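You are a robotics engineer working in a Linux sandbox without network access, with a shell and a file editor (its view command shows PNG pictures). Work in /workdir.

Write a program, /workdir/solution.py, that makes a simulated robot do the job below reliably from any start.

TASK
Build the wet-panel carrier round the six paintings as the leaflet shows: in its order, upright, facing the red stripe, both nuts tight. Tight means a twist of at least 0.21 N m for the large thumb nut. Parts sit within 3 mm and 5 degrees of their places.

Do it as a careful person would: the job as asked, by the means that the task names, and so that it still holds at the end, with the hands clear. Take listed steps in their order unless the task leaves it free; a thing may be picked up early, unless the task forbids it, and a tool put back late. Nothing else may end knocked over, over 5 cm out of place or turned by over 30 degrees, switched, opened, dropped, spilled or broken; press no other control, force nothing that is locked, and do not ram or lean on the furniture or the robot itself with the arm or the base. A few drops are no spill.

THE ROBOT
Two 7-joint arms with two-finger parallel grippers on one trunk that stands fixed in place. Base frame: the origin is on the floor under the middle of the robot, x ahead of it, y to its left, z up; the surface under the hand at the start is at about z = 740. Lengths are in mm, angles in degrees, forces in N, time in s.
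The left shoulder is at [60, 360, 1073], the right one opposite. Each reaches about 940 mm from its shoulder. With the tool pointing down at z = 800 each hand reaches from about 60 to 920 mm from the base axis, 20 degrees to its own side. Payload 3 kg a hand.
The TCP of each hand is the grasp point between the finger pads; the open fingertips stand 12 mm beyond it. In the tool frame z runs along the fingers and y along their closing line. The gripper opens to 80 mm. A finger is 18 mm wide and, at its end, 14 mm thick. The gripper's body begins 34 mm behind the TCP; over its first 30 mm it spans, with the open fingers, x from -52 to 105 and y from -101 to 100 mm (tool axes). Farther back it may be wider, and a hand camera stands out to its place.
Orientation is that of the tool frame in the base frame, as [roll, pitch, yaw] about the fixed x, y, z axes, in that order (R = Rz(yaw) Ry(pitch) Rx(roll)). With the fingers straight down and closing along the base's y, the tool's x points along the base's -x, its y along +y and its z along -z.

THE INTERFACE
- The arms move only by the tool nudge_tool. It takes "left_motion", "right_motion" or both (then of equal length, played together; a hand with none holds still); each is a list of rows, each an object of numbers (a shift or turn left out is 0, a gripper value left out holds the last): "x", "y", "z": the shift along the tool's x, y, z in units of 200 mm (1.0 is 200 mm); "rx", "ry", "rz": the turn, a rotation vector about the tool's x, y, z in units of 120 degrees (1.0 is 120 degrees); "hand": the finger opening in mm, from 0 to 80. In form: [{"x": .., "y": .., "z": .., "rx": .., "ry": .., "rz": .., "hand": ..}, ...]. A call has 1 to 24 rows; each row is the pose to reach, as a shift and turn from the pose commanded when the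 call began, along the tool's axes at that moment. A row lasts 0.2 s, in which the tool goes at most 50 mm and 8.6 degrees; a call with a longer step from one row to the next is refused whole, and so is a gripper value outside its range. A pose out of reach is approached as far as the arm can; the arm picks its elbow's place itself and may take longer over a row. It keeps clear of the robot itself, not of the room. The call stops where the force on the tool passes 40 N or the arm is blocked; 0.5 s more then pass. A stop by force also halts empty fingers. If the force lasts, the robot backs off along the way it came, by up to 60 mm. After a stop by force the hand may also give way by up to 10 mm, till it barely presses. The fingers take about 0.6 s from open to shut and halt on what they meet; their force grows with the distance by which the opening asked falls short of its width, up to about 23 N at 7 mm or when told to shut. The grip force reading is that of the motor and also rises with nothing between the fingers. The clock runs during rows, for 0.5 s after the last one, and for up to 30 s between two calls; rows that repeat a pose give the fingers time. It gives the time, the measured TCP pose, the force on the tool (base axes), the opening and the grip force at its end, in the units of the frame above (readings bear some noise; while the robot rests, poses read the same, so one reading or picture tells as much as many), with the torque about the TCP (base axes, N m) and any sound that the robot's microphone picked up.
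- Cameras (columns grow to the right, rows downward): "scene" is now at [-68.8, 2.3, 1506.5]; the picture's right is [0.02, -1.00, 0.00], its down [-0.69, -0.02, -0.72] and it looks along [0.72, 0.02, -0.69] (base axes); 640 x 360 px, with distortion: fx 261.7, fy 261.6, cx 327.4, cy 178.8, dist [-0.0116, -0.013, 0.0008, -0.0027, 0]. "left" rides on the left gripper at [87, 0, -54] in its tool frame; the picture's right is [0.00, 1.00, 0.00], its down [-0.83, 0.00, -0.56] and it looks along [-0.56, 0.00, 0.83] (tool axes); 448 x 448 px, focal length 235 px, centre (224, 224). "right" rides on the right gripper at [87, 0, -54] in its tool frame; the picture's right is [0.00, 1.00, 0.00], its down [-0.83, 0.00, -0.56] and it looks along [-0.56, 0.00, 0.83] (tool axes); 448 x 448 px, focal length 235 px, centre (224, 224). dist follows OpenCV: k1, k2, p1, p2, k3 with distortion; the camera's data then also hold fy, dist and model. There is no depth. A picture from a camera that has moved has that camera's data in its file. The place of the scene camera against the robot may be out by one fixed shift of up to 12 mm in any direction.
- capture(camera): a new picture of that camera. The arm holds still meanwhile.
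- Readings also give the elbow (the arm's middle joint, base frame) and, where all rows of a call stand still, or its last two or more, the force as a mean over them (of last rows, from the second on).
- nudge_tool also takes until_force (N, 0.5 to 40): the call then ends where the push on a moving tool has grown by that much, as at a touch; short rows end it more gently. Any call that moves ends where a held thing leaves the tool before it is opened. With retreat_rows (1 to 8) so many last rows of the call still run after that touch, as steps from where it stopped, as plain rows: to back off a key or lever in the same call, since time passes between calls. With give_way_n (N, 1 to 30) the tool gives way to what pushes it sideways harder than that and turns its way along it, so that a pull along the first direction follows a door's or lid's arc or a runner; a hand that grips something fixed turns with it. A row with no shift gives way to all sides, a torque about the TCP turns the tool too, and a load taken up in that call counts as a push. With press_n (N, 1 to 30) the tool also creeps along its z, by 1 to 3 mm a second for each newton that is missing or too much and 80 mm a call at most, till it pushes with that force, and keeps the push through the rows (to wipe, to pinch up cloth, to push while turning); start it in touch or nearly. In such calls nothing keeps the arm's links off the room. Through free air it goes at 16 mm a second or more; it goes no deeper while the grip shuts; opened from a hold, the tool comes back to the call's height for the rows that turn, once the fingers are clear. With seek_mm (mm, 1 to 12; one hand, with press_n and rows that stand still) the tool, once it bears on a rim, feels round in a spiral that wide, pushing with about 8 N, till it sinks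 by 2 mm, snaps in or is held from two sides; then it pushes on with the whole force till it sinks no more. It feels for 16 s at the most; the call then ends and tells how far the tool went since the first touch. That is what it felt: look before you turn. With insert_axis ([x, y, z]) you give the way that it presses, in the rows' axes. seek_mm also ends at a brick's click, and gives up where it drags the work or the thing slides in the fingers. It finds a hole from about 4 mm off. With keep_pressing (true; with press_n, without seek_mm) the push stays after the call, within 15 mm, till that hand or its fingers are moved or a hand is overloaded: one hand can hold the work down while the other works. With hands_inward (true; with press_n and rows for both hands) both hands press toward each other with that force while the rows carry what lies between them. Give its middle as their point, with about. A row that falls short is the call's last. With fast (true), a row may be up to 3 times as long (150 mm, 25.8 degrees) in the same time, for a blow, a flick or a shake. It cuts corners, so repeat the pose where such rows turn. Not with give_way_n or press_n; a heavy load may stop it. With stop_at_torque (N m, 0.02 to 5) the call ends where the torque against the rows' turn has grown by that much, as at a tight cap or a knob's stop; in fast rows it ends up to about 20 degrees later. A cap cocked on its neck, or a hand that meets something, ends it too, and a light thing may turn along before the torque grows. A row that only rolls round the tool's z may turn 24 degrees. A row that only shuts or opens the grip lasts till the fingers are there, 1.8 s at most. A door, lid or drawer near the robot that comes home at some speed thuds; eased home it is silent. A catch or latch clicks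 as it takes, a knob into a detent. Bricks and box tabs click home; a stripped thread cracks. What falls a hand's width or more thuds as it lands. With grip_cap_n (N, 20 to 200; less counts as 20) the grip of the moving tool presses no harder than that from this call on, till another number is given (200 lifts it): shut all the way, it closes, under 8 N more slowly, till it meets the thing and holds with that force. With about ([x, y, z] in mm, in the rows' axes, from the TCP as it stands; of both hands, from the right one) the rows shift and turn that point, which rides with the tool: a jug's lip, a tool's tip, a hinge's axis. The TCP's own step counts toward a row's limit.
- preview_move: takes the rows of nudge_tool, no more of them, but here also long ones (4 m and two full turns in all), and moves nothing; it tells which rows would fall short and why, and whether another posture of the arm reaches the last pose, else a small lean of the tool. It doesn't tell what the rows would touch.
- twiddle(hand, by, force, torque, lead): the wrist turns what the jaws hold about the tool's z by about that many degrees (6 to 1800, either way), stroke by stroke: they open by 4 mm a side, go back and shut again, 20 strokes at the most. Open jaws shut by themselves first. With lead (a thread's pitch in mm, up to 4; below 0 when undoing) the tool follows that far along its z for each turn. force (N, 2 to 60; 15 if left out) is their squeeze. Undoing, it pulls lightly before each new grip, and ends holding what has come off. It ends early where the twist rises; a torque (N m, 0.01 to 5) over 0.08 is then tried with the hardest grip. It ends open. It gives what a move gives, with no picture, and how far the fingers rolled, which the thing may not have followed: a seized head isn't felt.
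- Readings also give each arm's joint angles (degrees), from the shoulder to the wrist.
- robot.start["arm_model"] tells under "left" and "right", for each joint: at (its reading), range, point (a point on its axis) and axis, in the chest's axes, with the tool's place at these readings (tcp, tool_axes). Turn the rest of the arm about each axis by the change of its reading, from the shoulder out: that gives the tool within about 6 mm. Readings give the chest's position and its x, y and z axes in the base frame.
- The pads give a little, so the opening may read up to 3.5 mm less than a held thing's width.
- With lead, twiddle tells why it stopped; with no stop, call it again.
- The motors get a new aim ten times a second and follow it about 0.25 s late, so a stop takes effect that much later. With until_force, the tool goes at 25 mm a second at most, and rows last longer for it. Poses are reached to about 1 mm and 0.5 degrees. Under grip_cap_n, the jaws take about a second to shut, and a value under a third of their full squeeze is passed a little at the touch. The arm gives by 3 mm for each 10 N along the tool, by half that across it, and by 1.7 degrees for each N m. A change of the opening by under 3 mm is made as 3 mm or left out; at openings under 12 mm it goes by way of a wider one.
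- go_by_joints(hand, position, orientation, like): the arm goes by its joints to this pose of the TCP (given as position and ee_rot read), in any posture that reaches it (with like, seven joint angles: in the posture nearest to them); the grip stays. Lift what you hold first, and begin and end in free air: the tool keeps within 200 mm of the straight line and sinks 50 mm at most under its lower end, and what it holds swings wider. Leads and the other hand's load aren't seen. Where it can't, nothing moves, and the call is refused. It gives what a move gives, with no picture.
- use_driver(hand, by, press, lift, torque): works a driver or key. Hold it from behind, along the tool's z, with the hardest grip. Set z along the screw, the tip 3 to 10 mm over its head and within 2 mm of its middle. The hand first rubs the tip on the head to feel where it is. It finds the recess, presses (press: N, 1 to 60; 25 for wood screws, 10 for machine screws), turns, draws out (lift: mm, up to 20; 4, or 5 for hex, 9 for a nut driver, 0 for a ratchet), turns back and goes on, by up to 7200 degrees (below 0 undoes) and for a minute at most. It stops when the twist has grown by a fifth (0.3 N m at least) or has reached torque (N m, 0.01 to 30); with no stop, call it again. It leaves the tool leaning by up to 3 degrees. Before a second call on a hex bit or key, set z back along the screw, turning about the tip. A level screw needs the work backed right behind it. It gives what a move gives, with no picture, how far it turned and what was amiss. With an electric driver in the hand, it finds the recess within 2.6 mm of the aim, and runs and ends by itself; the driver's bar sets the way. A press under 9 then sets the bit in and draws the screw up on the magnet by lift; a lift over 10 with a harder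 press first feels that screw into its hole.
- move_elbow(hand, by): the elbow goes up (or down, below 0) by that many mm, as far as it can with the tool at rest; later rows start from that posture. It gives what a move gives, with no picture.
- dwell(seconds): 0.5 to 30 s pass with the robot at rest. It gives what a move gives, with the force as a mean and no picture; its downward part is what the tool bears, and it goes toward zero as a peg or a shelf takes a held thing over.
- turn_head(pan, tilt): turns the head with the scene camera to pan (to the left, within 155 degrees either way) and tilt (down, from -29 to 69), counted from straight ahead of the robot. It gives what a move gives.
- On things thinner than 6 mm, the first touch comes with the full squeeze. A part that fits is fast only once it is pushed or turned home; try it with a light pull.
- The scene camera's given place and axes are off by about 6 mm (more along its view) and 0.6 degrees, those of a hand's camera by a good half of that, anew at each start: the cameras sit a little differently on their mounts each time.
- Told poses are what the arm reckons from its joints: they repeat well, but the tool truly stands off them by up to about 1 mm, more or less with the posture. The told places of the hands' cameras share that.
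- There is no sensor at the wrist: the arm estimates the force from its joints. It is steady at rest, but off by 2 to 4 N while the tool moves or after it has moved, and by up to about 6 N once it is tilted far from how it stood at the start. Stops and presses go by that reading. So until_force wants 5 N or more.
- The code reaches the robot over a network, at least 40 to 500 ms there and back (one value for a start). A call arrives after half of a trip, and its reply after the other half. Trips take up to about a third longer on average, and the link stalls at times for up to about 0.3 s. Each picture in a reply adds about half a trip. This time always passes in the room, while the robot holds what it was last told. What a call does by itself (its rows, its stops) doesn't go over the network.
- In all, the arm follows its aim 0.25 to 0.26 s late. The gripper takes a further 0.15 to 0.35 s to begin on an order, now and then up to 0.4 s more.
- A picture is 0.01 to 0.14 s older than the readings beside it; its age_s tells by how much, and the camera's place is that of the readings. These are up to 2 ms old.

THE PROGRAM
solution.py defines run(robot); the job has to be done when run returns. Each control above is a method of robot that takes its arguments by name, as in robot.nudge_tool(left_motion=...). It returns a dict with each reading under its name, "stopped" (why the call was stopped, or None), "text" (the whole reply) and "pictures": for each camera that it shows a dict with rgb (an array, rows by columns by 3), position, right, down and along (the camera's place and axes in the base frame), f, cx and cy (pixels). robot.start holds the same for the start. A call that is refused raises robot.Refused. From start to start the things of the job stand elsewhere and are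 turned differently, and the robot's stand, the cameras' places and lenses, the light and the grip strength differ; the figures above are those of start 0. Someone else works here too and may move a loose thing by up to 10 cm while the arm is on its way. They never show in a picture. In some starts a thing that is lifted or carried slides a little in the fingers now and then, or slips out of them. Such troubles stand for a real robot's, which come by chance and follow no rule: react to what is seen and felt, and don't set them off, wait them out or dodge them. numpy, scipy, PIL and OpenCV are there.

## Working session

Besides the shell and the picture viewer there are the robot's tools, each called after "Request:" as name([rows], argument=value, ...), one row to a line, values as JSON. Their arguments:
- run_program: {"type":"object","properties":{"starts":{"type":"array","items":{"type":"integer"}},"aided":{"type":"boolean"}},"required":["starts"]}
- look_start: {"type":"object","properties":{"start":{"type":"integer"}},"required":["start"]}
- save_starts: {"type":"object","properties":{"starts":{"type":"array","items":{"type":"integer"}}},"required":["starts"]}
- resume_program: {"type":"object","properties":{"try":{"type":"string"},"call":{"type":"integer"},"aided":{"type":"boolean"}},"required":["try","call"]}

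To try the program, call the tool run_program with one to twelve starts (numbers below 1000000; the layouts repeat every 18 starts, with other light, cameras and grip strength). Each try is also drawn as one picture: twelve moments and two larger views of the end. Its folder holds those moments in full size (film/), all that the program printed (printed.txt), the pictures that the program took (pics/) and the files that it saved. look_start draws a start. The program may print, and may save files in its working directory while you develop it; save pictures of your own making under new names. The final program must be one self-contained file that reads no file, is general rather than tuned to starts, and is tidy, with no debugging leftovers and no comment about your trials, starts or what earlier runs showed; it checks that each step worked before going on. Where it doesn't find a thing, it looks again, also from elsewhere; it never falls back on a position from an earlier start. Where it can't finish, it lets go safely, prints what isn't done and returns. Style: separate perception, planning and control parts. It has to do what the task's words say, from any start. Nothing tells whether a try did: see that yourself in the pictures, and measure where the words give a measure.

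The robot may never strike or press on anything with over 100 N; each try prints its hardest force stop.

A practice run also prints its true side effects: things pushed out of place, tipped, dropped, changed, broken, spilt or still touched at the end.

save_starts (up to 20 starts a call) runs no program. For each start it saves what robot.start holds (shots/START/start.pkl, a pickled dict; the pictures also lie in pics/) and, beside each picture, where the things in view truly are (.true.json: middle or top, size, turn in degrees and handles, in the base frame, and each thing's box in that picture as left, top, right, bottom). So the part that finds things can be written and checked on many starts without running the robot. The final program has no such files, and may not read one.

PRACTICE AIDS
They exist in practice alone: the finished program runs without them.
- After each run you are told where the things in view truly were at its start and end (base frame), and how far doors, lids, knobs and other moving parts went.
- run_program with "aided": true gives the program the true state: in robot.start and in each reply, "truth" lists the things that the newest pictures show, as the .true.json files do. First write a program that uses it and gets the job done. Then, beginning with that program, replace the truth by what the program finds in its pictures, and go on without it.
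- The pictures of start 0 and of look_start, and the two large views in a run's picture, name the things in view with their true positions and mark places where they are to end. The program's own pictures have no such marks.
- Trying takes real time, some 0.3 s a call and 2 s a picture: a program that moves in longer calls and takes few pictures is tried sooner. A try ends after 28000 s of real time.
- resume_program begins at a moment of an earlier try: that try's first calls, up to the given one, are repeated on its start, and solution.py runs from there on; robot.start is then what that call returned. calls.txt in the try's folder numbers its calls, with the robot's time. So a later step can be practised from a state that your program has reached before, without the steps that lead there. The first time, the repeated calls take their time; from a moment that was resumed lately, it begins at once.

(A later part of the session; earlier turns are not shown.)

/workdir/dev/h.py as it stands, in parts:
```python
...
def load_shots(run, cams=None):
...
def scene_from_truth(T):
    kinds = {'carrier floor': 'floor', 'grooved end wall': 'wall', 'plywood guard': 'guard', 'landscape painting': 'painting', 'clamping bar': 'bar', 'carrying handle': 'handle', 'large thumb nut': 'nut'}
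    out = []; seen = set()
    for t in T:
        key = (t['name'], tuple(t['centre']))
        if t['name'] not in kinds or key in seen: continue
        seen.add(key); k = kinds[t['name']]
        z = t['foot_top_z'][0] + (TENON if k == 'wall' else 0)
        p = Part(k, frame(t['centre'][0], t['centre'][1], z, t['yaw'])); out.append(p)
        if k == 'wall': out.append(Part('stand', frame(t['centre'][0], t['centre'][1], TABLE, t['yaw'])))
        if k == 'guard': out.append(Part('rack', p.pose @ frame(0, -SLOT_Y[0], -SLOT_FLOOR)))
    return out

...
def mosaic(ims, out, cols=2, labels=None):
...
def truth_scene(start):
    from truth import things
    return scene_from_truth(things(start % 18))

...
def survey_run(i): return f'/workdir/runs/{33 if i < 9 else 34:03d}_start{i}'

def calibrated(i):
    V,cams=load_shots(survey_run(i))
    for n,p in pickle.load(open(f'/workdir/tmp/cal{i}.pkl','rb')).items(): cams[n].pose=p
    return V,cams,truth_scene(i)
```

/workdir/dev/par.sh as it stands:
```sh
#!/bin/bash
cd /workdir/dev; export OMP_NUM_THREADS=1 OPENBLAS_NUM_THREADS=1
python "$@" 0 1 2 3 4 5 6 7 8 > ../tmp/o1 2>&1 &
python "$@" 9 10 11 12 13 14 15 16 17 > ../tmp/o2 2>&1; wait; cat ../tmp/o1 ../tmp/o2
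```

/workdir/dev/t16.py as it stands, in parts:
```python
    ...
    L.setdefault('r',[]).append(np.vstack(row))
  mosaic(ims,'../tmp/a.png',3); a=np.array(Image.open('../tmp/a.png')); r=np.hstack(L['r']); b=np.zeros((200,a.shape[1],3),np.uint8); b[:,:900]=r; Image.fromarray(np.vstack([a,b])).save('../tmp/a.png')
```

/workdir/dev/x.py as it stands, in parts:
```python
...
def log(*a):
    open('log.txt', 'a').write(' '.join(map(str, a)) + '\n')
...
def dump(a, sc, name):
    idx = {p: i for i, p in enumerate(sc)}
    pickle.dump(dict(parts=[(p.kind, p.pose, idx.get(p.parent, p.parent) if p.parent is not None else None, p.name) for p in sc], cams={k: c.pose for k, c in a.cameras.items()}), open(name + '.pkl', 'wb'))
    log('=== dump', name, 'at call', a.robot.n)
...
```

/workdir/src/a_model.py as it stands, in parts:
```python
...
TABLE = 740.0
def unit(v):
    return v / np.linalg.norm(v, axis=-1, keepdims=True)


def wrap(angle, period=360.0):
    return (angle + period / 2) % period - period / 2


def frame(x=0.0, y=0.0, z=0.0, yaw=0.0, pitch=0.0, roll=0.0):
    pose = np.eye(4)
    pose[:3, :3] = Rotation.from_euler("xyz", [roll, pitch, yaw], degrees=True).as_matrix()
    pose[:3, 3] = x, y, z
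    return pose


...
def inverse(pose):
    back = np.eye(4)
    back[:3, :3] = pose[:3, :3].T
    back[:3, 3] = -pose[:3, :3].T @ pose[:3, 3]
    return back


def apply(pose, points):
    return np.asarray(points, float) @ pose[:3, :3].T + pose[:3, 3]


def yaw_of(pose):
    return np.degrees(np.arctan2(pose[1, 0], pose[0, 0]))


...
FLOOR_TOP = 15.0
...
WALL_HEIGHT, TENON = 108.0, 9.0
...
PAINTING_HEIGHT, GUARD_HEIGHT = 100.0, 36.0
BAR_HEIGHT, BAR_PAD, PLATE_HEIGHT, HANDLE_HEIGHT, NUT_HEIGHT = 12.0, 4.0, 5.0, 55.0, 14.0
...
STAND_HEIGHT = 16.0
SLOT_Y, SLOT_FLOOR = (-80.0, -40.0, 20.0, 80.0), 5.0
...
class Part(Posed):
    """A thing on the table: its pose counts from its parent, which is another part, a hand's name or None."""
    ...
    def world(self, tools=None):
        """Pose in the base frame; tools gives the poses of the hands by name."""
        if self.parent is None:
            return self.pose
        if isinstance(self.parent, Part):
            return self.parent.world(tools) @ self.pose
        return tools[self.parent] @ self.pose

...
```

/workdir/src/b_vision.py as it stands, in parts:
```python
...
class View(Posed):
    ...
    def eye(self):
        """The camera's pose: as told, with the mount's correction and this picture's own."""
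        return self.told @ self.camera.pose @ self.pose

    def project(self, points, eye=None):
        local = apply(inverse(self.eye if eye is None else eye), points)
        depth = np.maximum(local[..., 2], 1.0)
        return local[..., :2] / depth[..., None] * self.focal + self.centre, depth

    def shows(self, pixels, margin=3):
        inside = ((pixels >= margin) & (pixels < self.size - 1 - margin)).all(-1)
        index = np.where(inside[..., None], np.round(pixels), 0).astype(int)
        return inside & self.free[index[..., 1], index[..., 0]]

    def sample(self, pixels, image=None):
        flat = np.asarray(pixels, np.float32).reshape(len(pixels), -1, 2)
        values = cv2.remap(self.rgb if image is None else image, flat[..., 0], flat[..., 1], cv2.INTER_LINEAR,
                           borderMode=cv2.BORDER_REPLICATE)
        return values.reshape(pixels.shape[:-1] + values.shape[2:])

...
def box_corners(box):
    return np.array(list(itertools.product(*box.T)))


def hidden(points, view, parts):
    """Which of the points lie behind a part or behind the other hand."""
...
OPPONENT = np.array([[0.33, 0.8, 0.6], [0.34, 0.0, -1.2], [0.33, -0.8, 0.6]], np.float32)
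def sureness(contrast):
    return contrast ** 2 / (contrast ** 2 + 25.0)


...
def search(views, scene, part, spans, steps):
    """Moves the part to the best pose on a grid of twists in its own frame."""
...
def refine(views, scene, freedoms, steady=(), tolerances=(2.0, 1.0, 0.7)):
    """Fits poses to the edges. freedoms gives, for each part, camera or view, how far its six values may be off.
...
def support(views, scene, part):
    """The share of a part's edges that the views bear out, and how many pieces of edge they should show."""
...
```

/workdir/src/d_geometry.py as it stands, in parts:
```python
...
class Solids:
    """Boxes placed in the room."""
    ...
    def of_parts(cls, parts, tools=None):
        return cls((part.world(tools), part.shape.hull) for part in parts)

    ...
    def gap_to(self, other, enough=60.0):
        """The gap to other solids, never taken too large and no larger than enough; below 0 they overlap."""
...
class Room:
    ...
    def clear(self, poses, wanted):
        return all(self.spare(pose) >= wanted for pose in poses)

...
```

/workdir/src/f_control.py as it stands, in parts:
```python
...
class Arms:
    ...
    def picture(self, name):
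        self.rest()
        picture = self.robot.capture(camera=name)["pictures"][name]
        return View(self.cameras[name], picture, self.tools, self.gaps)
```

View /workdir/tmp/a.png

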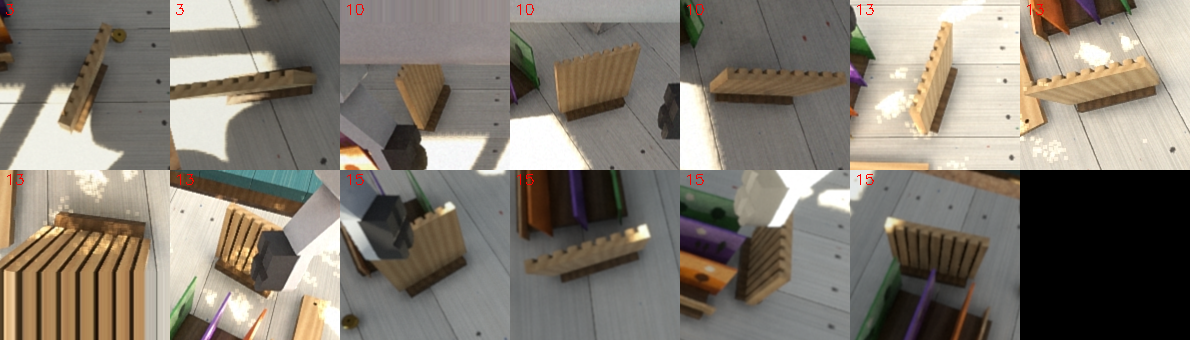

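```bash
cd /workdir && cat > src/c_finding.py <<'E'


# =====================================================================================
# Perception: finding the things on the table
# =====================================================================================

class Overhead:
    """What several views agree on at a given height, as maps seen from above.

    A cell holds a level edge's strength times the cosine and sine of twice its direction,
    so that clutter cancels out, and how far it stands out by the warm colour of wood.
    """

    CELL = 3.0

    def __init__(self, views, area, known, farthest=750.0):
        self.views, self.low, self.farthest = views, np.array(area[0], float), farthest
        self.count = np.ceil((np.array(area[1]) - self.low) / self.CELL).astype(int)
        self.masks = [uncovered(view, known).astype(np.float32) for view in views]
        self.levels = {}

    def level(self, height):
        if height not in self.levels:
            xs, ys = np.meshgrid(*[low + (np.arange(2 * count) - 0.5) * self.CELL / 2
                                   for low, count in zip(self.low, self.count)], indexing="ij")
            points = np.stack([xs, ys, np.full(xs.shape, TABLE + height)], -1)
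            total, weights = 0.0, 0.6
            for view, mask in zip(self.views, self.masks):
                pixels, depth = view.project(points)
                distance = np.linalg.norm(points - view.eye[:3, 3], axis=-1)
                weight = view.sample(pixels, mask) * view.shows(pixels) * np.clip((self.farthest - distance) / 250, 0, 1)
                total = total + weight[..., None] * self._features(view.sample(pixels), depth / view.focal[0])
                weights = weights + weight
            agreed = cv2.resize((total / weights[..., None]).astype(np.float32), tuple(self.count[::-1]),
                                interpolation=cv2.INTER_AREA)
            edges, warm = agreed[..., :2], np.maximum(agreed[..., 2] - 0.3, 0)
            self.levels[height] = np.dstack([cv2.GaussianBlur(edges, (0, 0), 0.6) - 0.7 * cv2.GaussianBlur(edges, (0, 0), 3.5),
                                             cv2.GaussianBlur(warm, (0, 0), 1.0) - cv2.GaussianBlur(warm, (0, 0), 9.0)])
        return self.levels[height]

    def _features(self, image, pixel_size):
        smooth = cv2.GaussianBlur(image @ OPPONENT, (0, 0), 0.7)
        along_x, along_y = (cv2.Sobel(smooth, cv2.CV_32F, *order, scale=0.125) for order in ((0, 1), (1, 0)))
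        xx, yy, xy = ((a * b).sum(-1) for a, b in ((along_x, along_x), (along_y, along_y), (along_x, along_y)))
        light = np.abs(smooth[..., 0]) + 25
        contrast = np.sqrt((xx + yy) * 150 / light) * pixel_size / (self.CELL / 2)
        strength = sureness(contrast / 1.6) / (xx + yy + 1e-6)
        return np.dstack([(yy - xx) * strength, -2 * xy * strength, np.clip(smooth[..., 1] / light * 6 - 0.5, 0, 1)])

    def likely_poses(self, group, count, yaws):
        """The poses on the table at which a group of parts fits best, the best first."""
        marks = landmarks(group)
        pad = int(np.linalg.norm(marks[:, :2], axis=1).max() / self.CELL) + 2
        maps = {height: np.pad(self.level(height), ((pad, pad), (pad, pad), (0, 0))) for height in set(marks[:, 2])}
        peaks = []
        for yaw in yaws:
            cells = np.round(apply(frame(yaw=yaw), marks[:, :3])[:, :2] / self.CELL).astype(int) + pad
            score, answers = np.zeros(self.count, np.float32), {}
            for (i, j), (height, direction) in zip(cells, marks[:, 2:]):
                if (height, direction) not in answers:
                    twice = np.radians(2 * (direction + yaw))
                    answers[height, direction] = maps[height] @ np.float32(Z if direction < 0 else [np.cos(twice), np.sin(twice), 0])
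                score += answers[height, direction][i:i + self.count[0], j:j + self.count[1]]
            tops = np.argwhere(score >= cv2.dilate(score, np.ones((7, 7), np.uint8)))
            tops = tops[np.argsort(-score[tuple(tops.T)])[:count]]
            peaks += [(score[i, j], *(self.low + np.array([i, j]) * self.CELL), yaw) for i, j in tops]
        chosen = []
        for _, *peak in sorted(peaks, reverse=True):
            if all(np.hypot(peak[0] - x, peak[1] - y) > 14 or abs(wrap(peak[2] - yaw)) > 15 for x, y, yaw in chosen):
                chosen.append(peak)
            if len(chosen) == count:
                break
        return [frame(x, y, TABLE, yaw) for x, y, yaw in chosen]


def uncovered(view, parts):
    """The pixels of a view that show neither the fingers nor one of the parts."""
    mask = np.zeros(view.free.shape, np.uint8)
    for part in parts:
        for box in part.shape.boxes if part.kind == "leaflet" else part.shape.hull:
            pixels, depth = view.project(apply(part.world(view.tools), box_corners(box)))
            if depth.min() > 20:
                cv2.fillConvexPoly(mask, cv2.convexHull(np.round(pixels).astype(np.int32)), 1)
    return view.free & (cv2.dilate(mask, np.ones((3, 3), np.uint8)) == 0)


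WOOD = {"wall": list(itertools.product([0], np.linspace(-70, 70, 13), (20, 64, WALL_HEIGHT))),
        "bar": list(itertools.product(np.linspace(-108, 108, 9), (-16, 16), [BAR_HEIGHT]))}


def landmarks(group):
    """What shows of a group from above, in its first part's frame: x, y, z and an edge's direction, or -1 for wood."""
    poses = [inverse(group[0].world()) @ part.world() for part in group]
    solids = np.concatenate([np.sort(apply(pose, part.shape.boxes), axis=1) for pose, part in zip(poses, group)])
    marks = []
    for pose, part in zip(poses, group):
        marks += [(*apply(pose, point), -1) for point in WOOD.get(part.kind, ())]
        pieces = part.shape.pieces
        for piece in pieces[(np.abs(pieces[:, 5]) < 0.1) & ((pieces[:, 6] > 6.2) | (part.kind != "wall"))]:
            along = pose[:3, :3] @ piece[3:6]
            across = np.cross(along, Z)
            middle = apply(pose, piece[:3]) + piece[10] * across
            probes = middle + [[-1.5], [1.5]] * across + (0.5 + abs(piece[10])) * Z
            if not ((probes[:, None] < solids[:, 1]).all(2) & (probes[:, None, :2] > solids[:, 0, :2]).all(2)).any():
                marks.append((*middle, np.round(np.degrees(np.arctan2(along[1], along[0]))) % 180))
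    return np.round(marks, 1)


def new_group(kind):
    """A thing as it stands at the start: the part that is on the table, followed by those that it holds."""
    base = Part(kind, frame(z=TABLE))
    if kind == "stand":
        return [base, Part("wall", frame(z=STAND_HEIGHT), base)]
    if kind == "rack":
        return [base] + [Part("painting" if slot else "guard", frame(0, y, SLOT_FLOOR), base) for slot, y in enumerate(SLOT_Y)]
    return [base]


MOUNT_SLACK = {"left": (3, 3, 4.5, 0.35, 0.35, 0.35), "right": (3, 3, 4.5, 0.35, 0.35, 0.35), "scene": (6, 7, 7, 0.5, 0.5, 0.5)}
VIEW_SLACK = (0.5, 0.5, 0.5, 0.06, 0.06, 0.06)
TURNS = {"nut": [0], "rack": range(0, 360, 4), "leaflet": range(-130, -49, 2)}


def sliding(part, shift=3.0, turn=2.0):
    """How far the six values of a part that stands on the table may be off."""
    return shift, shift, 0, 0, 0, turn * (part.kind != "nut")


def group_support(views, scene, group):
    """How well the views bear out a group of parts; its weakest member counts half."""
    shares = []
    for part in group:
        share, amount = support(views, scene, part)
        shares.append((share * amount + 0.3 * 5) / (amount + 5))
    return (np.mean(shares) + min(shares)) / 2


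def calibrate(views, scene, tolerances):
    """Fits the cameras' mounts together with the things that stand on the table."""
    freedoms = {part: sliding(part, 4, 3) for part in scene if part.parent is None}
    freedoms.update({view.camera: MOUNT_SLACK[view.camera.name] for view in views})
    refine(views, scene, freedoms, tolerances=tolerances)


def find_floor(views, area):
    """Finds the floor with cameras that aren't calibrated yet, and calibrates them on it."""
    floor, cameras, answers = Part("floor", frame(z=TABLE)), {view.camera for view in views}, []
    for floor.pose in Overhead(views, area, []).likely_poses([floor], 3, range(0, 180, 4)):
        for camera in cameras:
            camera.pose = np.eye(4)
        calibrate(views, [floor], (7, 5, 4, 3, 2, 1))
        answers.append((group_support(views, [floor], [floor]), floor.pose, {camera: camera.pose for camera in cameras}))
    DEBUG.append(("floor", [a[:2] for a in answers]))  #dbg
    share, floor.pose, mounts = max(answers, key=lambda answer: answer[0])
    for camera in cameras:
        camera.pose = mounts[camera]
    return floor, share


def locate(group, views, known, overhead, tries=6):
    """Puts a group of parts where the views bear it out best, clear of the known ones. Returns that support."""
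    base, scene, answers = group[0], known + group, []
    taken = Solids.of_parts([part for part in known if part.holder is None])
    flips = (0, 180) if base.kind == "stand" else (0,)
    for pose in overhead.likely_poses(group, 8 * tries, TURNS.get(base.kind, range(0, 180, 4))):
        for flip in flips:
            base.pose = pose @ frame(yaw=flip)
            if len(answers) < tries * len(flips) and Solids.of_parts(group).gap_to(taken) > -5:
                search(views, scene, base, sliding(base, 6, 4), (1.2, 1.2, 1, 1, 1, 1))
                refine(views, scene, {base: sliding(base)}, tolerances=(1.5, 1.0))
                answers.append((group_support(views, scene, group), base.pose))
    DEBUG.append((base.kind, answers))  #dbg
    share, base.pose = max(answers, key=lambda answer: answer[0], default=(0.0, base.pose))
    return share


def colours_at(views, scene, part, points):
    """The colours of points of a part in each view that shows them, and nan in the others."""
    colours = []
    for view in views:
        spots = apply(part.world(view.tools), points)
        pixels, depth = view.project(spots)
        shown = view.shows(pixels) & ~hidden(spots, view, scene) & (depth > 30) & (depth < 750)
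        colours.append(np.where(shown[:, None], view.sample(pixels[None])[0], np.nan))
    return np.array(colours)


def known_mean(values, default=0.0):
    values = values[np.isfinite(values)]
    return values.mean() if len(values) > 5 else default


def stripe_lead(views, scene, floor):
    """How much redder the floor is along the edge where its stripe should be than along the opposite one."""
    redness = []
    for y in (-78, 78):
        red, green, _ = colours_at(views, scene, floor, [(x, y, FLOOR_TOP + 0.5) for x in range(-50, 51, 5)]).T
        redness.append(known_mean((red - green) / (red + green + 10)))
    return redness[0] - redness[1]


def groove_lead(views, scene, wall):
    """How much more the face that should be grooved is striped at the grooves' pitch than the other face."""
    depths = []
    for x in (8.3, -8.3):
        line = [(x, y, z) for z in (40, 60, 80, 100) for y in np.arange(-72, 72, 2.25)]
        light = np.log(colours_at(views, scene, wall, line).sum(2) + 30).reshape(len(views), 4, 8, 8)
        wave = (light * np.exp(2j * np.pi * np.arange(8) / 8)).mean(3).reshape(len(views), -1)
        depths.append(max(abs(known_mean(row)) for row in wave))
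    return depths[0] - depths[1]


def picture_lead(views, scene, painting):
    """How much more the colour varies over the side that should be painted than over the other side."""
    spreads = []
    for y in (-2.3, 2.3):
        grid = [(x, y, z) for x in range(-66, 67, 4) for z in range(56, 95, 4)]
        colours = colours_at(views, scene, painting, grid)
        tints = colours / (colours.sum(2, keepdims=True) + 20)
        shown = [tint[np.isfinite(tint[:, 0])] for tint in tints]
        spreads.append(np.median([tint.std(0).sum() for tint in shown if len(tint) > 150] or [np.nan]))
    return spreads


HUES = {"purple": 280, "blue": 215, "green": 130, "yellow": 54, "orange": 27, "red": 358}


def name_paintings(views, scene, paintings):
    """Names each painting after its colour. Returns the largest miss in hue."""
    misses = []
    for painting in paintings:
        grid = list(itertools.product(range(-66, 67, 6), (-2.3, 2.3), range(35, 95, 6)))
        colours = colours_at(views, scene, painting, grid).reshape(1, -1, 3)
        hue, saturation, value = cv2.cvtColor(np.float32(np.nan_to_num(colours) / 255), cv2.COLOR_RGB2HSV)[0].T
        weight = saturation * np.minimum(value * 4, 1) * (value < 0.98)
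        hues = np.arange(360)
        found = np.argmax(np.exp(-0.5 * (wrap(hues[:, None] - hue) / 8) ** 2) @ weight)
        painting.hue = found  #dbg
        misses.append(np.abs(wrap(found - np.array(list(HUES.values())))))
    rows, columns = linear_sum_assignment(np.square(misses))
    for row, column in zip(rows, columns):
        paintings[row].name = list(HUES)[column] + " painting"
    return np.array(misses)[rows, columns].max()
DEBUG = []  #dbg
E
cat > dev/t17.py <<'E'
from h import *
import time
AREA=(300,-620),(1020,760)
for i in map(int,sys.argv[1:]):
    V,cams=load_shots(survey_run(i)); sc=truth_scene(i); t=time.time(); H=V[1:]
    DEBUG.clear(); f,s=find_floor(H,AREA); known=[f]
    for kind in ('rack','rack','handle','bar','stand','stand','nut','nut'):
        g=new_group(kind); s=locate(g,H,known,Overhead(H,AREA,known)); known+=g
        if kind in ('rack','handle'): calibrate(H,known,(2,1))
    out=[]
    for kind,ans in DEBUG:
        ok=lambda P: any(np.linalg.norm(P[:2,3]-p.pose[:2,3])<6 and (kind=='nut' or abs(wrap(yaw_of(P)-yaw_of(p.pose),360 if kind in('rack','stand') else 180))<4) for p in sc if p.kind==kind)
        good=[(s,k) for k,(s,P) in enumerate(ans) if ok(P)]; bad=max([s for s,P in ans if not ok(P)],default=0); g=max(good,default=(0,-1))
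        out.append('%s %2.0f@%d/%2.0f%s'%(kind[0],100*g[0],min([k for s,k in good],default=-1),100*bad,' !!' if bad>g[0] else ''))
    print(i,' | '.join(out),'t%.0f'%(time.time()-t),flush=True)
    P=[p for p in sc if p.kind=='painting']; m=name_paintings(H,sc,P)
    print('    stripe %.2f'%stripe_lead(H,sc,sc[[p.kind for p in sc].index('floor')]),'grooves',np.round([groove_lead(H,sc,p) for p in sc if p.kind=='wall'],2),'hues',[int(p.hue) for p in P],'pic',' '.join('%.0f/%.0f'%tuple(1000*np.array(picture_lead(H,sc,p))) for p in P))
E
dev/par.sh t17.py
```

```text
0 f 84@0/46 | r 75@0/47 | r 71@0/44 | h 77@0/64 | b 83@0/67 | s 83@1/71 | s 76@0/65 | n 67@0/37 | n 62@0/37 t33
    stripe 0.41 grooves [0.24 0.16] hues [0, 213, 94, 37, 24, 3] pic 109/nan 59/nan 118/nan 211/nan 180/nan 153/nan
1 f 84@0/41 | r 82@0/52 | r 75@0/52 | h 87@0/56 | b 89@0/69 | s 80@0/69 | s 80@1/69 | n 77@0/53 | n 73@0/53 t33
    stripe 0.47 grooves [0.19 0.19] hues [322, 222, 108, 44, 22, 4] pic 70/39 102/79 130/46 134/nan 141/70 186/nan
2 f 74@0/30 | r 80@0/42 | r 77@0/43 | h 86@0/63 | b 86@0/71 | s 74@1/65 | s  0@-1/32 !! | n 80@0/36 | n 77@0/36 t35
    stripe 0.09 grooves [0.19 0.02] hues [339, 217, 89, 41, 25, 9] pic 58/17 96/57 68/33 76/nan 124/79 119/nan
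3 f 89@0/44 | r 80@0/50 | r 76@0/49 | h 74@0/55 | b 62@0/46 | s 79@0/63 | s 68@1/58 | n 72@0/40 | n 66@0/40 t36
    stripe 0.37 grooves [ 0.17 -0.01] hues [287, 221, 104, 44, 24, 3] pic 59/49 78/72 69/nan 84/88 81/41 143/33
4 f 80@0/41 | r 79@0/45 | r 76@0/52 | h 83@0/67 | b 89@0/64 | s 80@0/68 | s 77@1/66 | n 77@0/50 | n 73@0/50 t37
    stripe 0.32 grooves [0.17 0.16] hues [290, 222, 105, 42, 24, 5] pic 50/23 72/92 83/30 97/nan 119/103 128/nan
5 f 84@0/42 | r 77@0/50 | r 68@0/50 | h 74@0/60 | b 85@0/65 | s 78@0/70 | s 69@1/63 | n 75@0/38 | n 67@0/37 t38
    stripe 0.32 grooves [0.17 0.16] hues [284, 217, 122, 44, 28, 2] pic 75/nan 59/nan 102/nan 87/nan 90/nan 110/nan
6 f 85@0/47 | r 72@0/46 | r 69@0/46 | h 83@0/67 | b 82@0/53 | s 82@0/73 | s 78@1/71 | n 73@0/40 | n 71@0/40 t35
    stripe 0.38 grooves [0.19 0.25] hues [269, 212, 112, 41, 18, 5] pic 74/21 68/45 120/22 179/nan 129/29 147/94
7 f 86@0/44 | r 80@0/55 | r 77@0/38 | h 82@0/60 | b 89@0/55 | s 77@1/67 | s 72@0/64 | n 77@0/31 | n 75@0/37 t34
    stripe 0.35 grooves [0.21 0.2 ] hues [303, 217, 102, 44, 26, 7] pic 45/nan 93/66 73/nan 115/nan 54/nan 119/229
8 f 86@0/43 | r 79@0/50 | r 71@0/43 | h 79@0/69 | b 84@0/65 | s 77@0/72 | s 66@0/61 | n 75@0/40 | n 67@0/40 t33
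    stripe 0.33 grooves [0.23 0.13] hues [286, 214, 111, 45, 28, 7] pic 50/nan 56/nan 93/nan 93/nan 86/nan 117/nan
9 f 79@0/34 | r 82@0/41 | r 75@0/40 | h 82@0/64 | b 78@0/45 | s 86@0/72 | s 80@1/66 | n 79@0/33 | n 76@0/33 t35
    stripe 0.39 grooves [0.19 0.23] hues [263, 223, 108, 46, 26, 4] pic 56/75 66/34 83/nan 110/80 93/47 126/65
10 f 79@0/34 | r 75@0/51 | r 72@0/51 | h 73@0/45 | b 90@0/55 | s 76@1/67 | s 71@0/64 | n 73@0/50 | n 72@0/50 t32
    stripe 0.19 grooves [ 0.16 -0.01] hues [338, 215, 100, 38, 24, 357] pic 57/81 40/66 78/88 109/nan 143/94 125/nan
11 f 78@0/38 | r 73@0/51 | r 63@0/50 | h 75@0/68 | b 89@0/56 | s 71@1/65 | s 65@1/65 | n 69@0/41 | n 67@0/41 t35
    stripe 0.36 grooves [0.11 0.13] hues [288, 220, 110, 49, 25, 8] pic 57/48 89/30 78/nan 66/nan 132/38 197/60
12 f 91@0/53 | r 78@0/47 | r 75@0/48 | h 85@0/71 | b 84@0/64 | s 81@0/75 | s 71@0/62 | n 79@0/31 | n 73@0/31 t36
    stripe 0.33 grooves [0.17 0.17] hues [306, 221, 106, 43, 27, 5] pic 40/nan 85/55 86/nan 104/nan 86/nan 131/nan
13 f 92@0/36 | r 83@0/50 | r 81@0/43 | h 87@0/71 | b 82@0/70 | s 87@0/74 | s 76@1/66 | n 81@0/54 | n 76@0/54 t36
    stripe 0.37 grooves [0.2  0.24] hues [301, 218, 115, 46, 22, 5] pic 57/14 71/14 83/19 122/33 152/24 184/22
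14 f 92@0/57 | r 86@0/59 | r 81@0/48 | h 92@0/62 | b 89@0/64 | s 83@0/70 | s 81@0/70 | n 84@0/54 | n 79@0/54 t39
    stripe 0.43 grooves [0.25 0.23] hues [295, 222, 108, 44, 24, 4] pic 44/nan 86/67 85/nan 73/118 132/94 158/17
15 f 90@0/50 | r 82@0/43 | r 74@0/38 | h 83@0/48 | b 87@0/69 | s 77@1/68 | s 68@0/62 | n 72@0/46 | n 66@0/46 t35
    stripe 0.32 grooves [0.19 0.14] hues [280, 220, 115, 43, 24, 4] pic 68/54 97/40 68/nan 81/nan 101/48 152/35
16 f 91@0/44 | r 85@0/61 | r 76@0/51 | h 80@0/58 | b 85@0/68 | s 79@0/70 | s 70@0/60 | n 77@0/56 | n 77@0/56 t33
    stripe 0.38 grooves [0.26 0.16] hues [273, 220, 110, 44, 22, 6] pic 61/34 61/14 66/17 82/40 118/30 154/24
17 f 73@0/38 | r 81@0/50 | r 66@0/50 | h 84@0/68 | b 88@0/61 | s 84@0/73 | s 77@0/68 | n 80@0/48 | n 77@0/48 t34
    stripe 0.22 grooves [0.27 0.23] hues [324, 324, 99, 40, 24, 9] pic 52/nan 41/45 124/nan 99/nan 118/33 134/284
```

```bash
cd /workdir/dev && cat > t19.py <<'E'
from h import *
ims=[]
for i,sel in ((2,lambda p:p.kind=='stand' and p.pose[1,3]<0),(17,lambda p:p.kind=='rack' and p.pose[1,3]>0),(0,lambda p:p.kind=='rack' and p.pose[1,3]<0)):
    V,cams,sc=calibrated(i); H=V[1:]; p=[p for p in sc if sel(p)][0]; n=0
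    for v in H:
        px,d=v.project(p.pose[:3,3]+[0,0,60])
        if v.shows(px) and d<600 and n<6:
            im=cv2.getRectSubPix(v.rgb.astype(np.uint8),(200,200),tuple(map(float,px)))[::-1,::-1]; ims.append(im.copy()); cv2.putText(ims[-1],str(i),(4,14),0,.5,(255,0,0)); n+=1
mosaic(ims,'../tmp/a.png',6)
E
python t19.py
```

```text
(no output)
```

View /workdir/tmp/a.png

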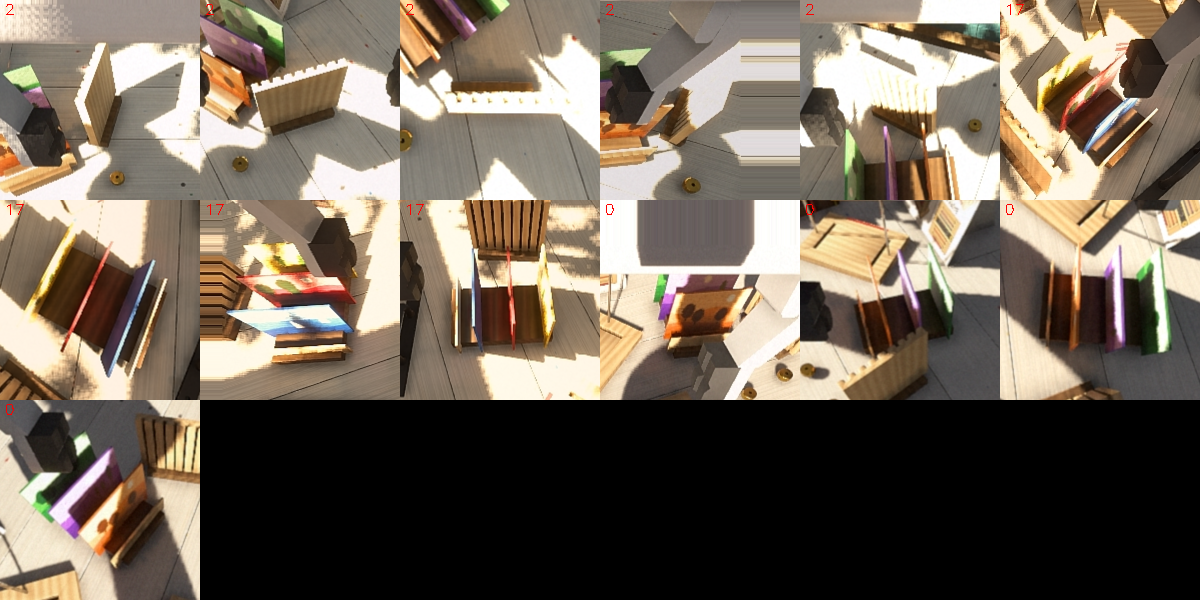

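```bash
cd /workdir && python - <<'E'
s=open('src/c_finding.py').read()
s=s.replace('''        "bar": list(''','''        "stand": list(itertools.product((-15, 15), np.linspace(-58, 58, 9), [STAND_HEIGHT])),
        "bar": list(''')
a=s.index('def locate'); b=s.index('def colours_at')
s=s[:a]+'''def locate(group, views, known, overhead, tries=4):
    """Puts a group of parts where the views bear it out best, clear of the known ones. Returns that support."""
    base, scene, answers = group[0], known + group, [(0.0, group[0].pose)]
    taken = Solids.of_parts([part for part in known if part.holder is None])
    flips = (0, 180) if base.kind == "stand" else (0,)
    for pose in overhead.likely_poses(group, 60, TURNS.get(base.kind, range(0, 180, 4))):
        for flip in flips:
            base.pose = pose @ frame(yaw=flip)
            if Solids.of_parts(group).gap_to(taken) > -5:
                search(views, scene, base, sliding(base, 6, 4), (1.2, 1.2, 1, 1, 1, 1))
                refine(views, scene, {base: sliding(base)}, tolerances=(1.5, 1.0))
                answers.append((group_support(views, scene, group), base.pose))
        if len(answers) > tries * len(flips) and max(share for share, _ in answers) > 0.62:
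            break
    DEBUG.append((base.kind, answers[1:]))  #dbg
    share, base.pose = max(answers, key=lambda answer: answer[0])
    return share


'''+s[b:]
a=s.index('def picture_lead'); b=s.index('DEBUG = []')
s=s[:a]+'''def facing(views, part, sign):
    """The views that look at one side of a panel from well off its plane."""
    return [view for view in views if sign * unit(apply(inverse(part.world(view.tools)), view.eye[:3, 3]))[1] > 0.2]


def faces_backward(views, scene, painting):
    """Whether the side that should be painted is plain, while the other one shows a picture."""
    spreads = []
    for sign in (-1, 1):
        grid = [(x, 2.3 * sign, z) for x in range(-66, 67, 4) for z in range(56, 95, 4)]
        shown = [colours[colours.max(1) < 250] for colours in colours_at(facing(views, painting, sign), scene, painting, grid)]
        spreads.append([(colours / (colours.sum(1, keepdims=True) + 20)).std(0).sum() for colours in shown if len(colours) > 200])
    painting.spreads = spreads  #dbg
    return all(spreads) and max(spreads[0]) < 0.028 and min(spreads[1]) > 2.5 * max(spreads[0])


HUES = {"purple": (280, 25), "blue": (216, 20), "green": (112, 28), "yellow": (48, 10), "orange": (25, 8), "red": (1, 10)}


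def name_paintings(views, scene, paintings):
    """Names the paintings after their colours, as seen near their tops, where others shine on them least."""
    shares = []
    for painting in paintings:
        colours = [colours_at(views, scene, painting, [(x, 0, PAINTING_HEIGHT + 0.3) for x in range(-70, 71, 2)])]
        for sign in (-1, 1):
            grid = [(x, 2.3 * sign, z) for x in range(-68, 69, 4) for z in range(60, 97, 6)]
            colours.append(colours_at(facing(views, painting, sign), scene, painting, grid))
        colours = np.nan_to_num(np.concatenate([some.reshape(-1, 3) for some in colours]))
        hue, saturation, value = cv2.cvtColor(np.float32(colours[None] / 255), cv2.COLOR_RGB2HSV)[0].T
        weight = np.clip(saturation - 0.12, 0, 0.4) * np.minimum(value * 3, 1)
        shares.append([np.exp(-0.5 * (wrap(hue - middle) / width) ** 2) @ weight / (weight.sum() + 1)
                       for middle, width in HUES.values()])
    rows, columns = linear_sum_assignment(-np.log(np.array(shares) + 0.02))
    for row, column in zip(rows, columns):
        paintings[row].name = list(HUES)[column] + " painting"
    DEBUG.append(("colours", np.array(shares)))  #dbg
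    return np.array(shares)[rows, columns].min()


'''+s[b:]
open('src/c_finding.py','w').write(s)
E
cat > dev/t20.py <<'E'
from h import *
AREA=(300,-620),(1020,760); L={3:(941,54,-102),11:(994,117,-86),15:(948,305,-91),16:(877,1,-89),0:(1090,117,-95)}
for i in map(int,sys.argv[1:]):
    V,cams,sc=calibrated(i); H=V[1:]; known=[p for p in sc if p.kind not in('wall','stand','nut')]; out=[]
    for k in range(2):
        g=new_group('stand'); s=locate(g,H,known,Overhead(H,AREA,known)); known+=g; ans=DEBUG[-1][1]
        out.append('%.0f@%d %.0f'%(100*s,[a[0] for a in ans].index(s),min(np.linalg.norm(g[0].pose[:2,3]-p.pose[:2,3])+abs(wrap(yaw_of(g[0].pose)-yaw_of(p.pose))) for p in sc if p.kind=='stand')))
    P=[p for p in sc if p.kind=='painting']; m=name_paintings(H,sc,P); S=DEBUG[-1][1]
    fb=[faces_backward(H,sc,p) for p in P]
    g=new_group('leaflet'); s=locate(g,V,sc,Overhead(V,((780,-300),(1250,500)),sc,1400)); ans=DEBUG[-1][1]
    pickle.dump(g[0].pose,open(f'../tmp/leaf{i}.pkl','wb'))
    print(i,out,''.join(p.name[0] for p in P),(100*np.diag(S)).astype(int),(100*(S-np.diag(np.diag(S))).max(1)).astype(int),any(fb),'%.3f'%min(max(p.spreads[0],default=1) for p in P),'leaf %.2f@%d'%(s,[a[0] for a in ans].index(s)),np.round([*g[0].pose[:2,3],yaw_of(g[0].pose)]),L.get(i,''),flush=True)
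E
dev/par.sh t20.py | sed 's/  */ /g'
```

```text
0 ['83@3 1', '78@0 2'] pbgyor [25 93 73 73 87 45] [29 5 3 12 13 35] False 0.114 leaf 0.57@2 [1085. 118. -95.] (1090, 117, -95)
1 ['80@5 2', '80@0 1'] pbgyor [72 90 92 87 75 72] [ 0 7 0 6 14 15] False 0.079 leaf 0.80@0 [995. -20. -96.] 
2 ['74@1 1', '66@8 0'] pbgyor [26 90 55 80 77 59] [21 3 11 12 19 24] False 0.060 leaf 0.81@0 [968. 147. -86.] 
3 ['80@0 1', '68@1 0'] pbgyor [85 96 88 94 89 89] [ 2 4 0 5 12 5] False 0.067 leaf 0.64@1 [ 937. 55. -102.] (941, 54, -102)
4 ['80@0 1', '78@1 1'] pbgyor [86 88 88 85 82 66] [ 1 7 0 9 15 23] False 0.069 leaf 0.73@0 [1053. 50. -87.] 
5 ['79@0 0', '69@1 1'] pbgyor [87 89 79 91 75 82] [ 2 5 1 5 23 10] False 0.086 leaf 0.78@0 [1026. 135. -87.] 
6 ['82@0 1', '78@1 2'] pbgyor [85 87 95 83 69 53] [ 1 3 0 8 14 28] False 0.080 leaf 0.67@0 [1019. -41. -93.] 
7 ['77@1 1', '77@0 1'] pbgyor [70 94 89 89 88 67] [ 0 4 0 6 11 20] False 0.051 leaf 0.61@0 [1041. 136. -88.] 
8 ['78@3 2', '68@0 1'] pbgyor [85 89 92 93 60 65] [ 1 4 0 6 32 21] False 0.055 leaf 0.77@0 [1047. 106. -88.] 
9 ['86@0 2', '80@1 0'] pbgyor [59 90 85 97 87 85] [ 2 4 2 6 13 7] False 0.056 leaf 0.79@1 [ 983. 90. -103.] 
10 ['76@1 0', '71@0 0'] pbgyor [40 80 82 71 82 78] [10 9 3 18 12 10] False 0.075 leaf 0.79@0 [1069. 170. -83.] 
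11 ['72@2 2', '65@0 181'] pbgyor [74 96 90 46 61 58] [ 1 4 1 18 34 26] False 0.066 leaf 0.50@5 [1233. -212. -90.] (994, 117, -86)
12 ['81@3 0', '71@0 1'] pbgyor [70 94 80 90 78 78] [ 0 4 1 6 19 12] False 0.090 leaf 0.81@0 [1062. 85. -92.] 
13 ['88@0 1', '76@1 1'] pbgyor [77 96 89 94 71 70] [ 1 4 0 7 23 17] False 0.070 leaf 0.84@0 [961. 172. -84.] 
14 ['84@3 0', '80@0 0'] pbgyor [77 94 92 94 83 78] [ 1 5 0 6 16 11] False 0.050 leaf 0.83@0 [952. 143. -93.] 
15 ['78@1 2', '67@0 1'] pbgyor [84 95 93 92 86 82] [ 4 4 0 5 13 10] False 0.069 leaf 0.52@47 [939. 309. -89.] (948, 305, -91)
16 ['79@3 1', '71@0 2'] pbgyor [79 96 86 92 66 76] [ 1 5 0 6 30 13] False 0.059 leaf 0.75@0 [873. 0. -89.] (877, 1, -89)
17 ['84@3 2', '78@0 0'] pbgyor [38 79 68 76 86 29] [ 4 3 6 13 14 38] False 0.048 leaf 0.69@0 [1010. 203. -94.] 
```

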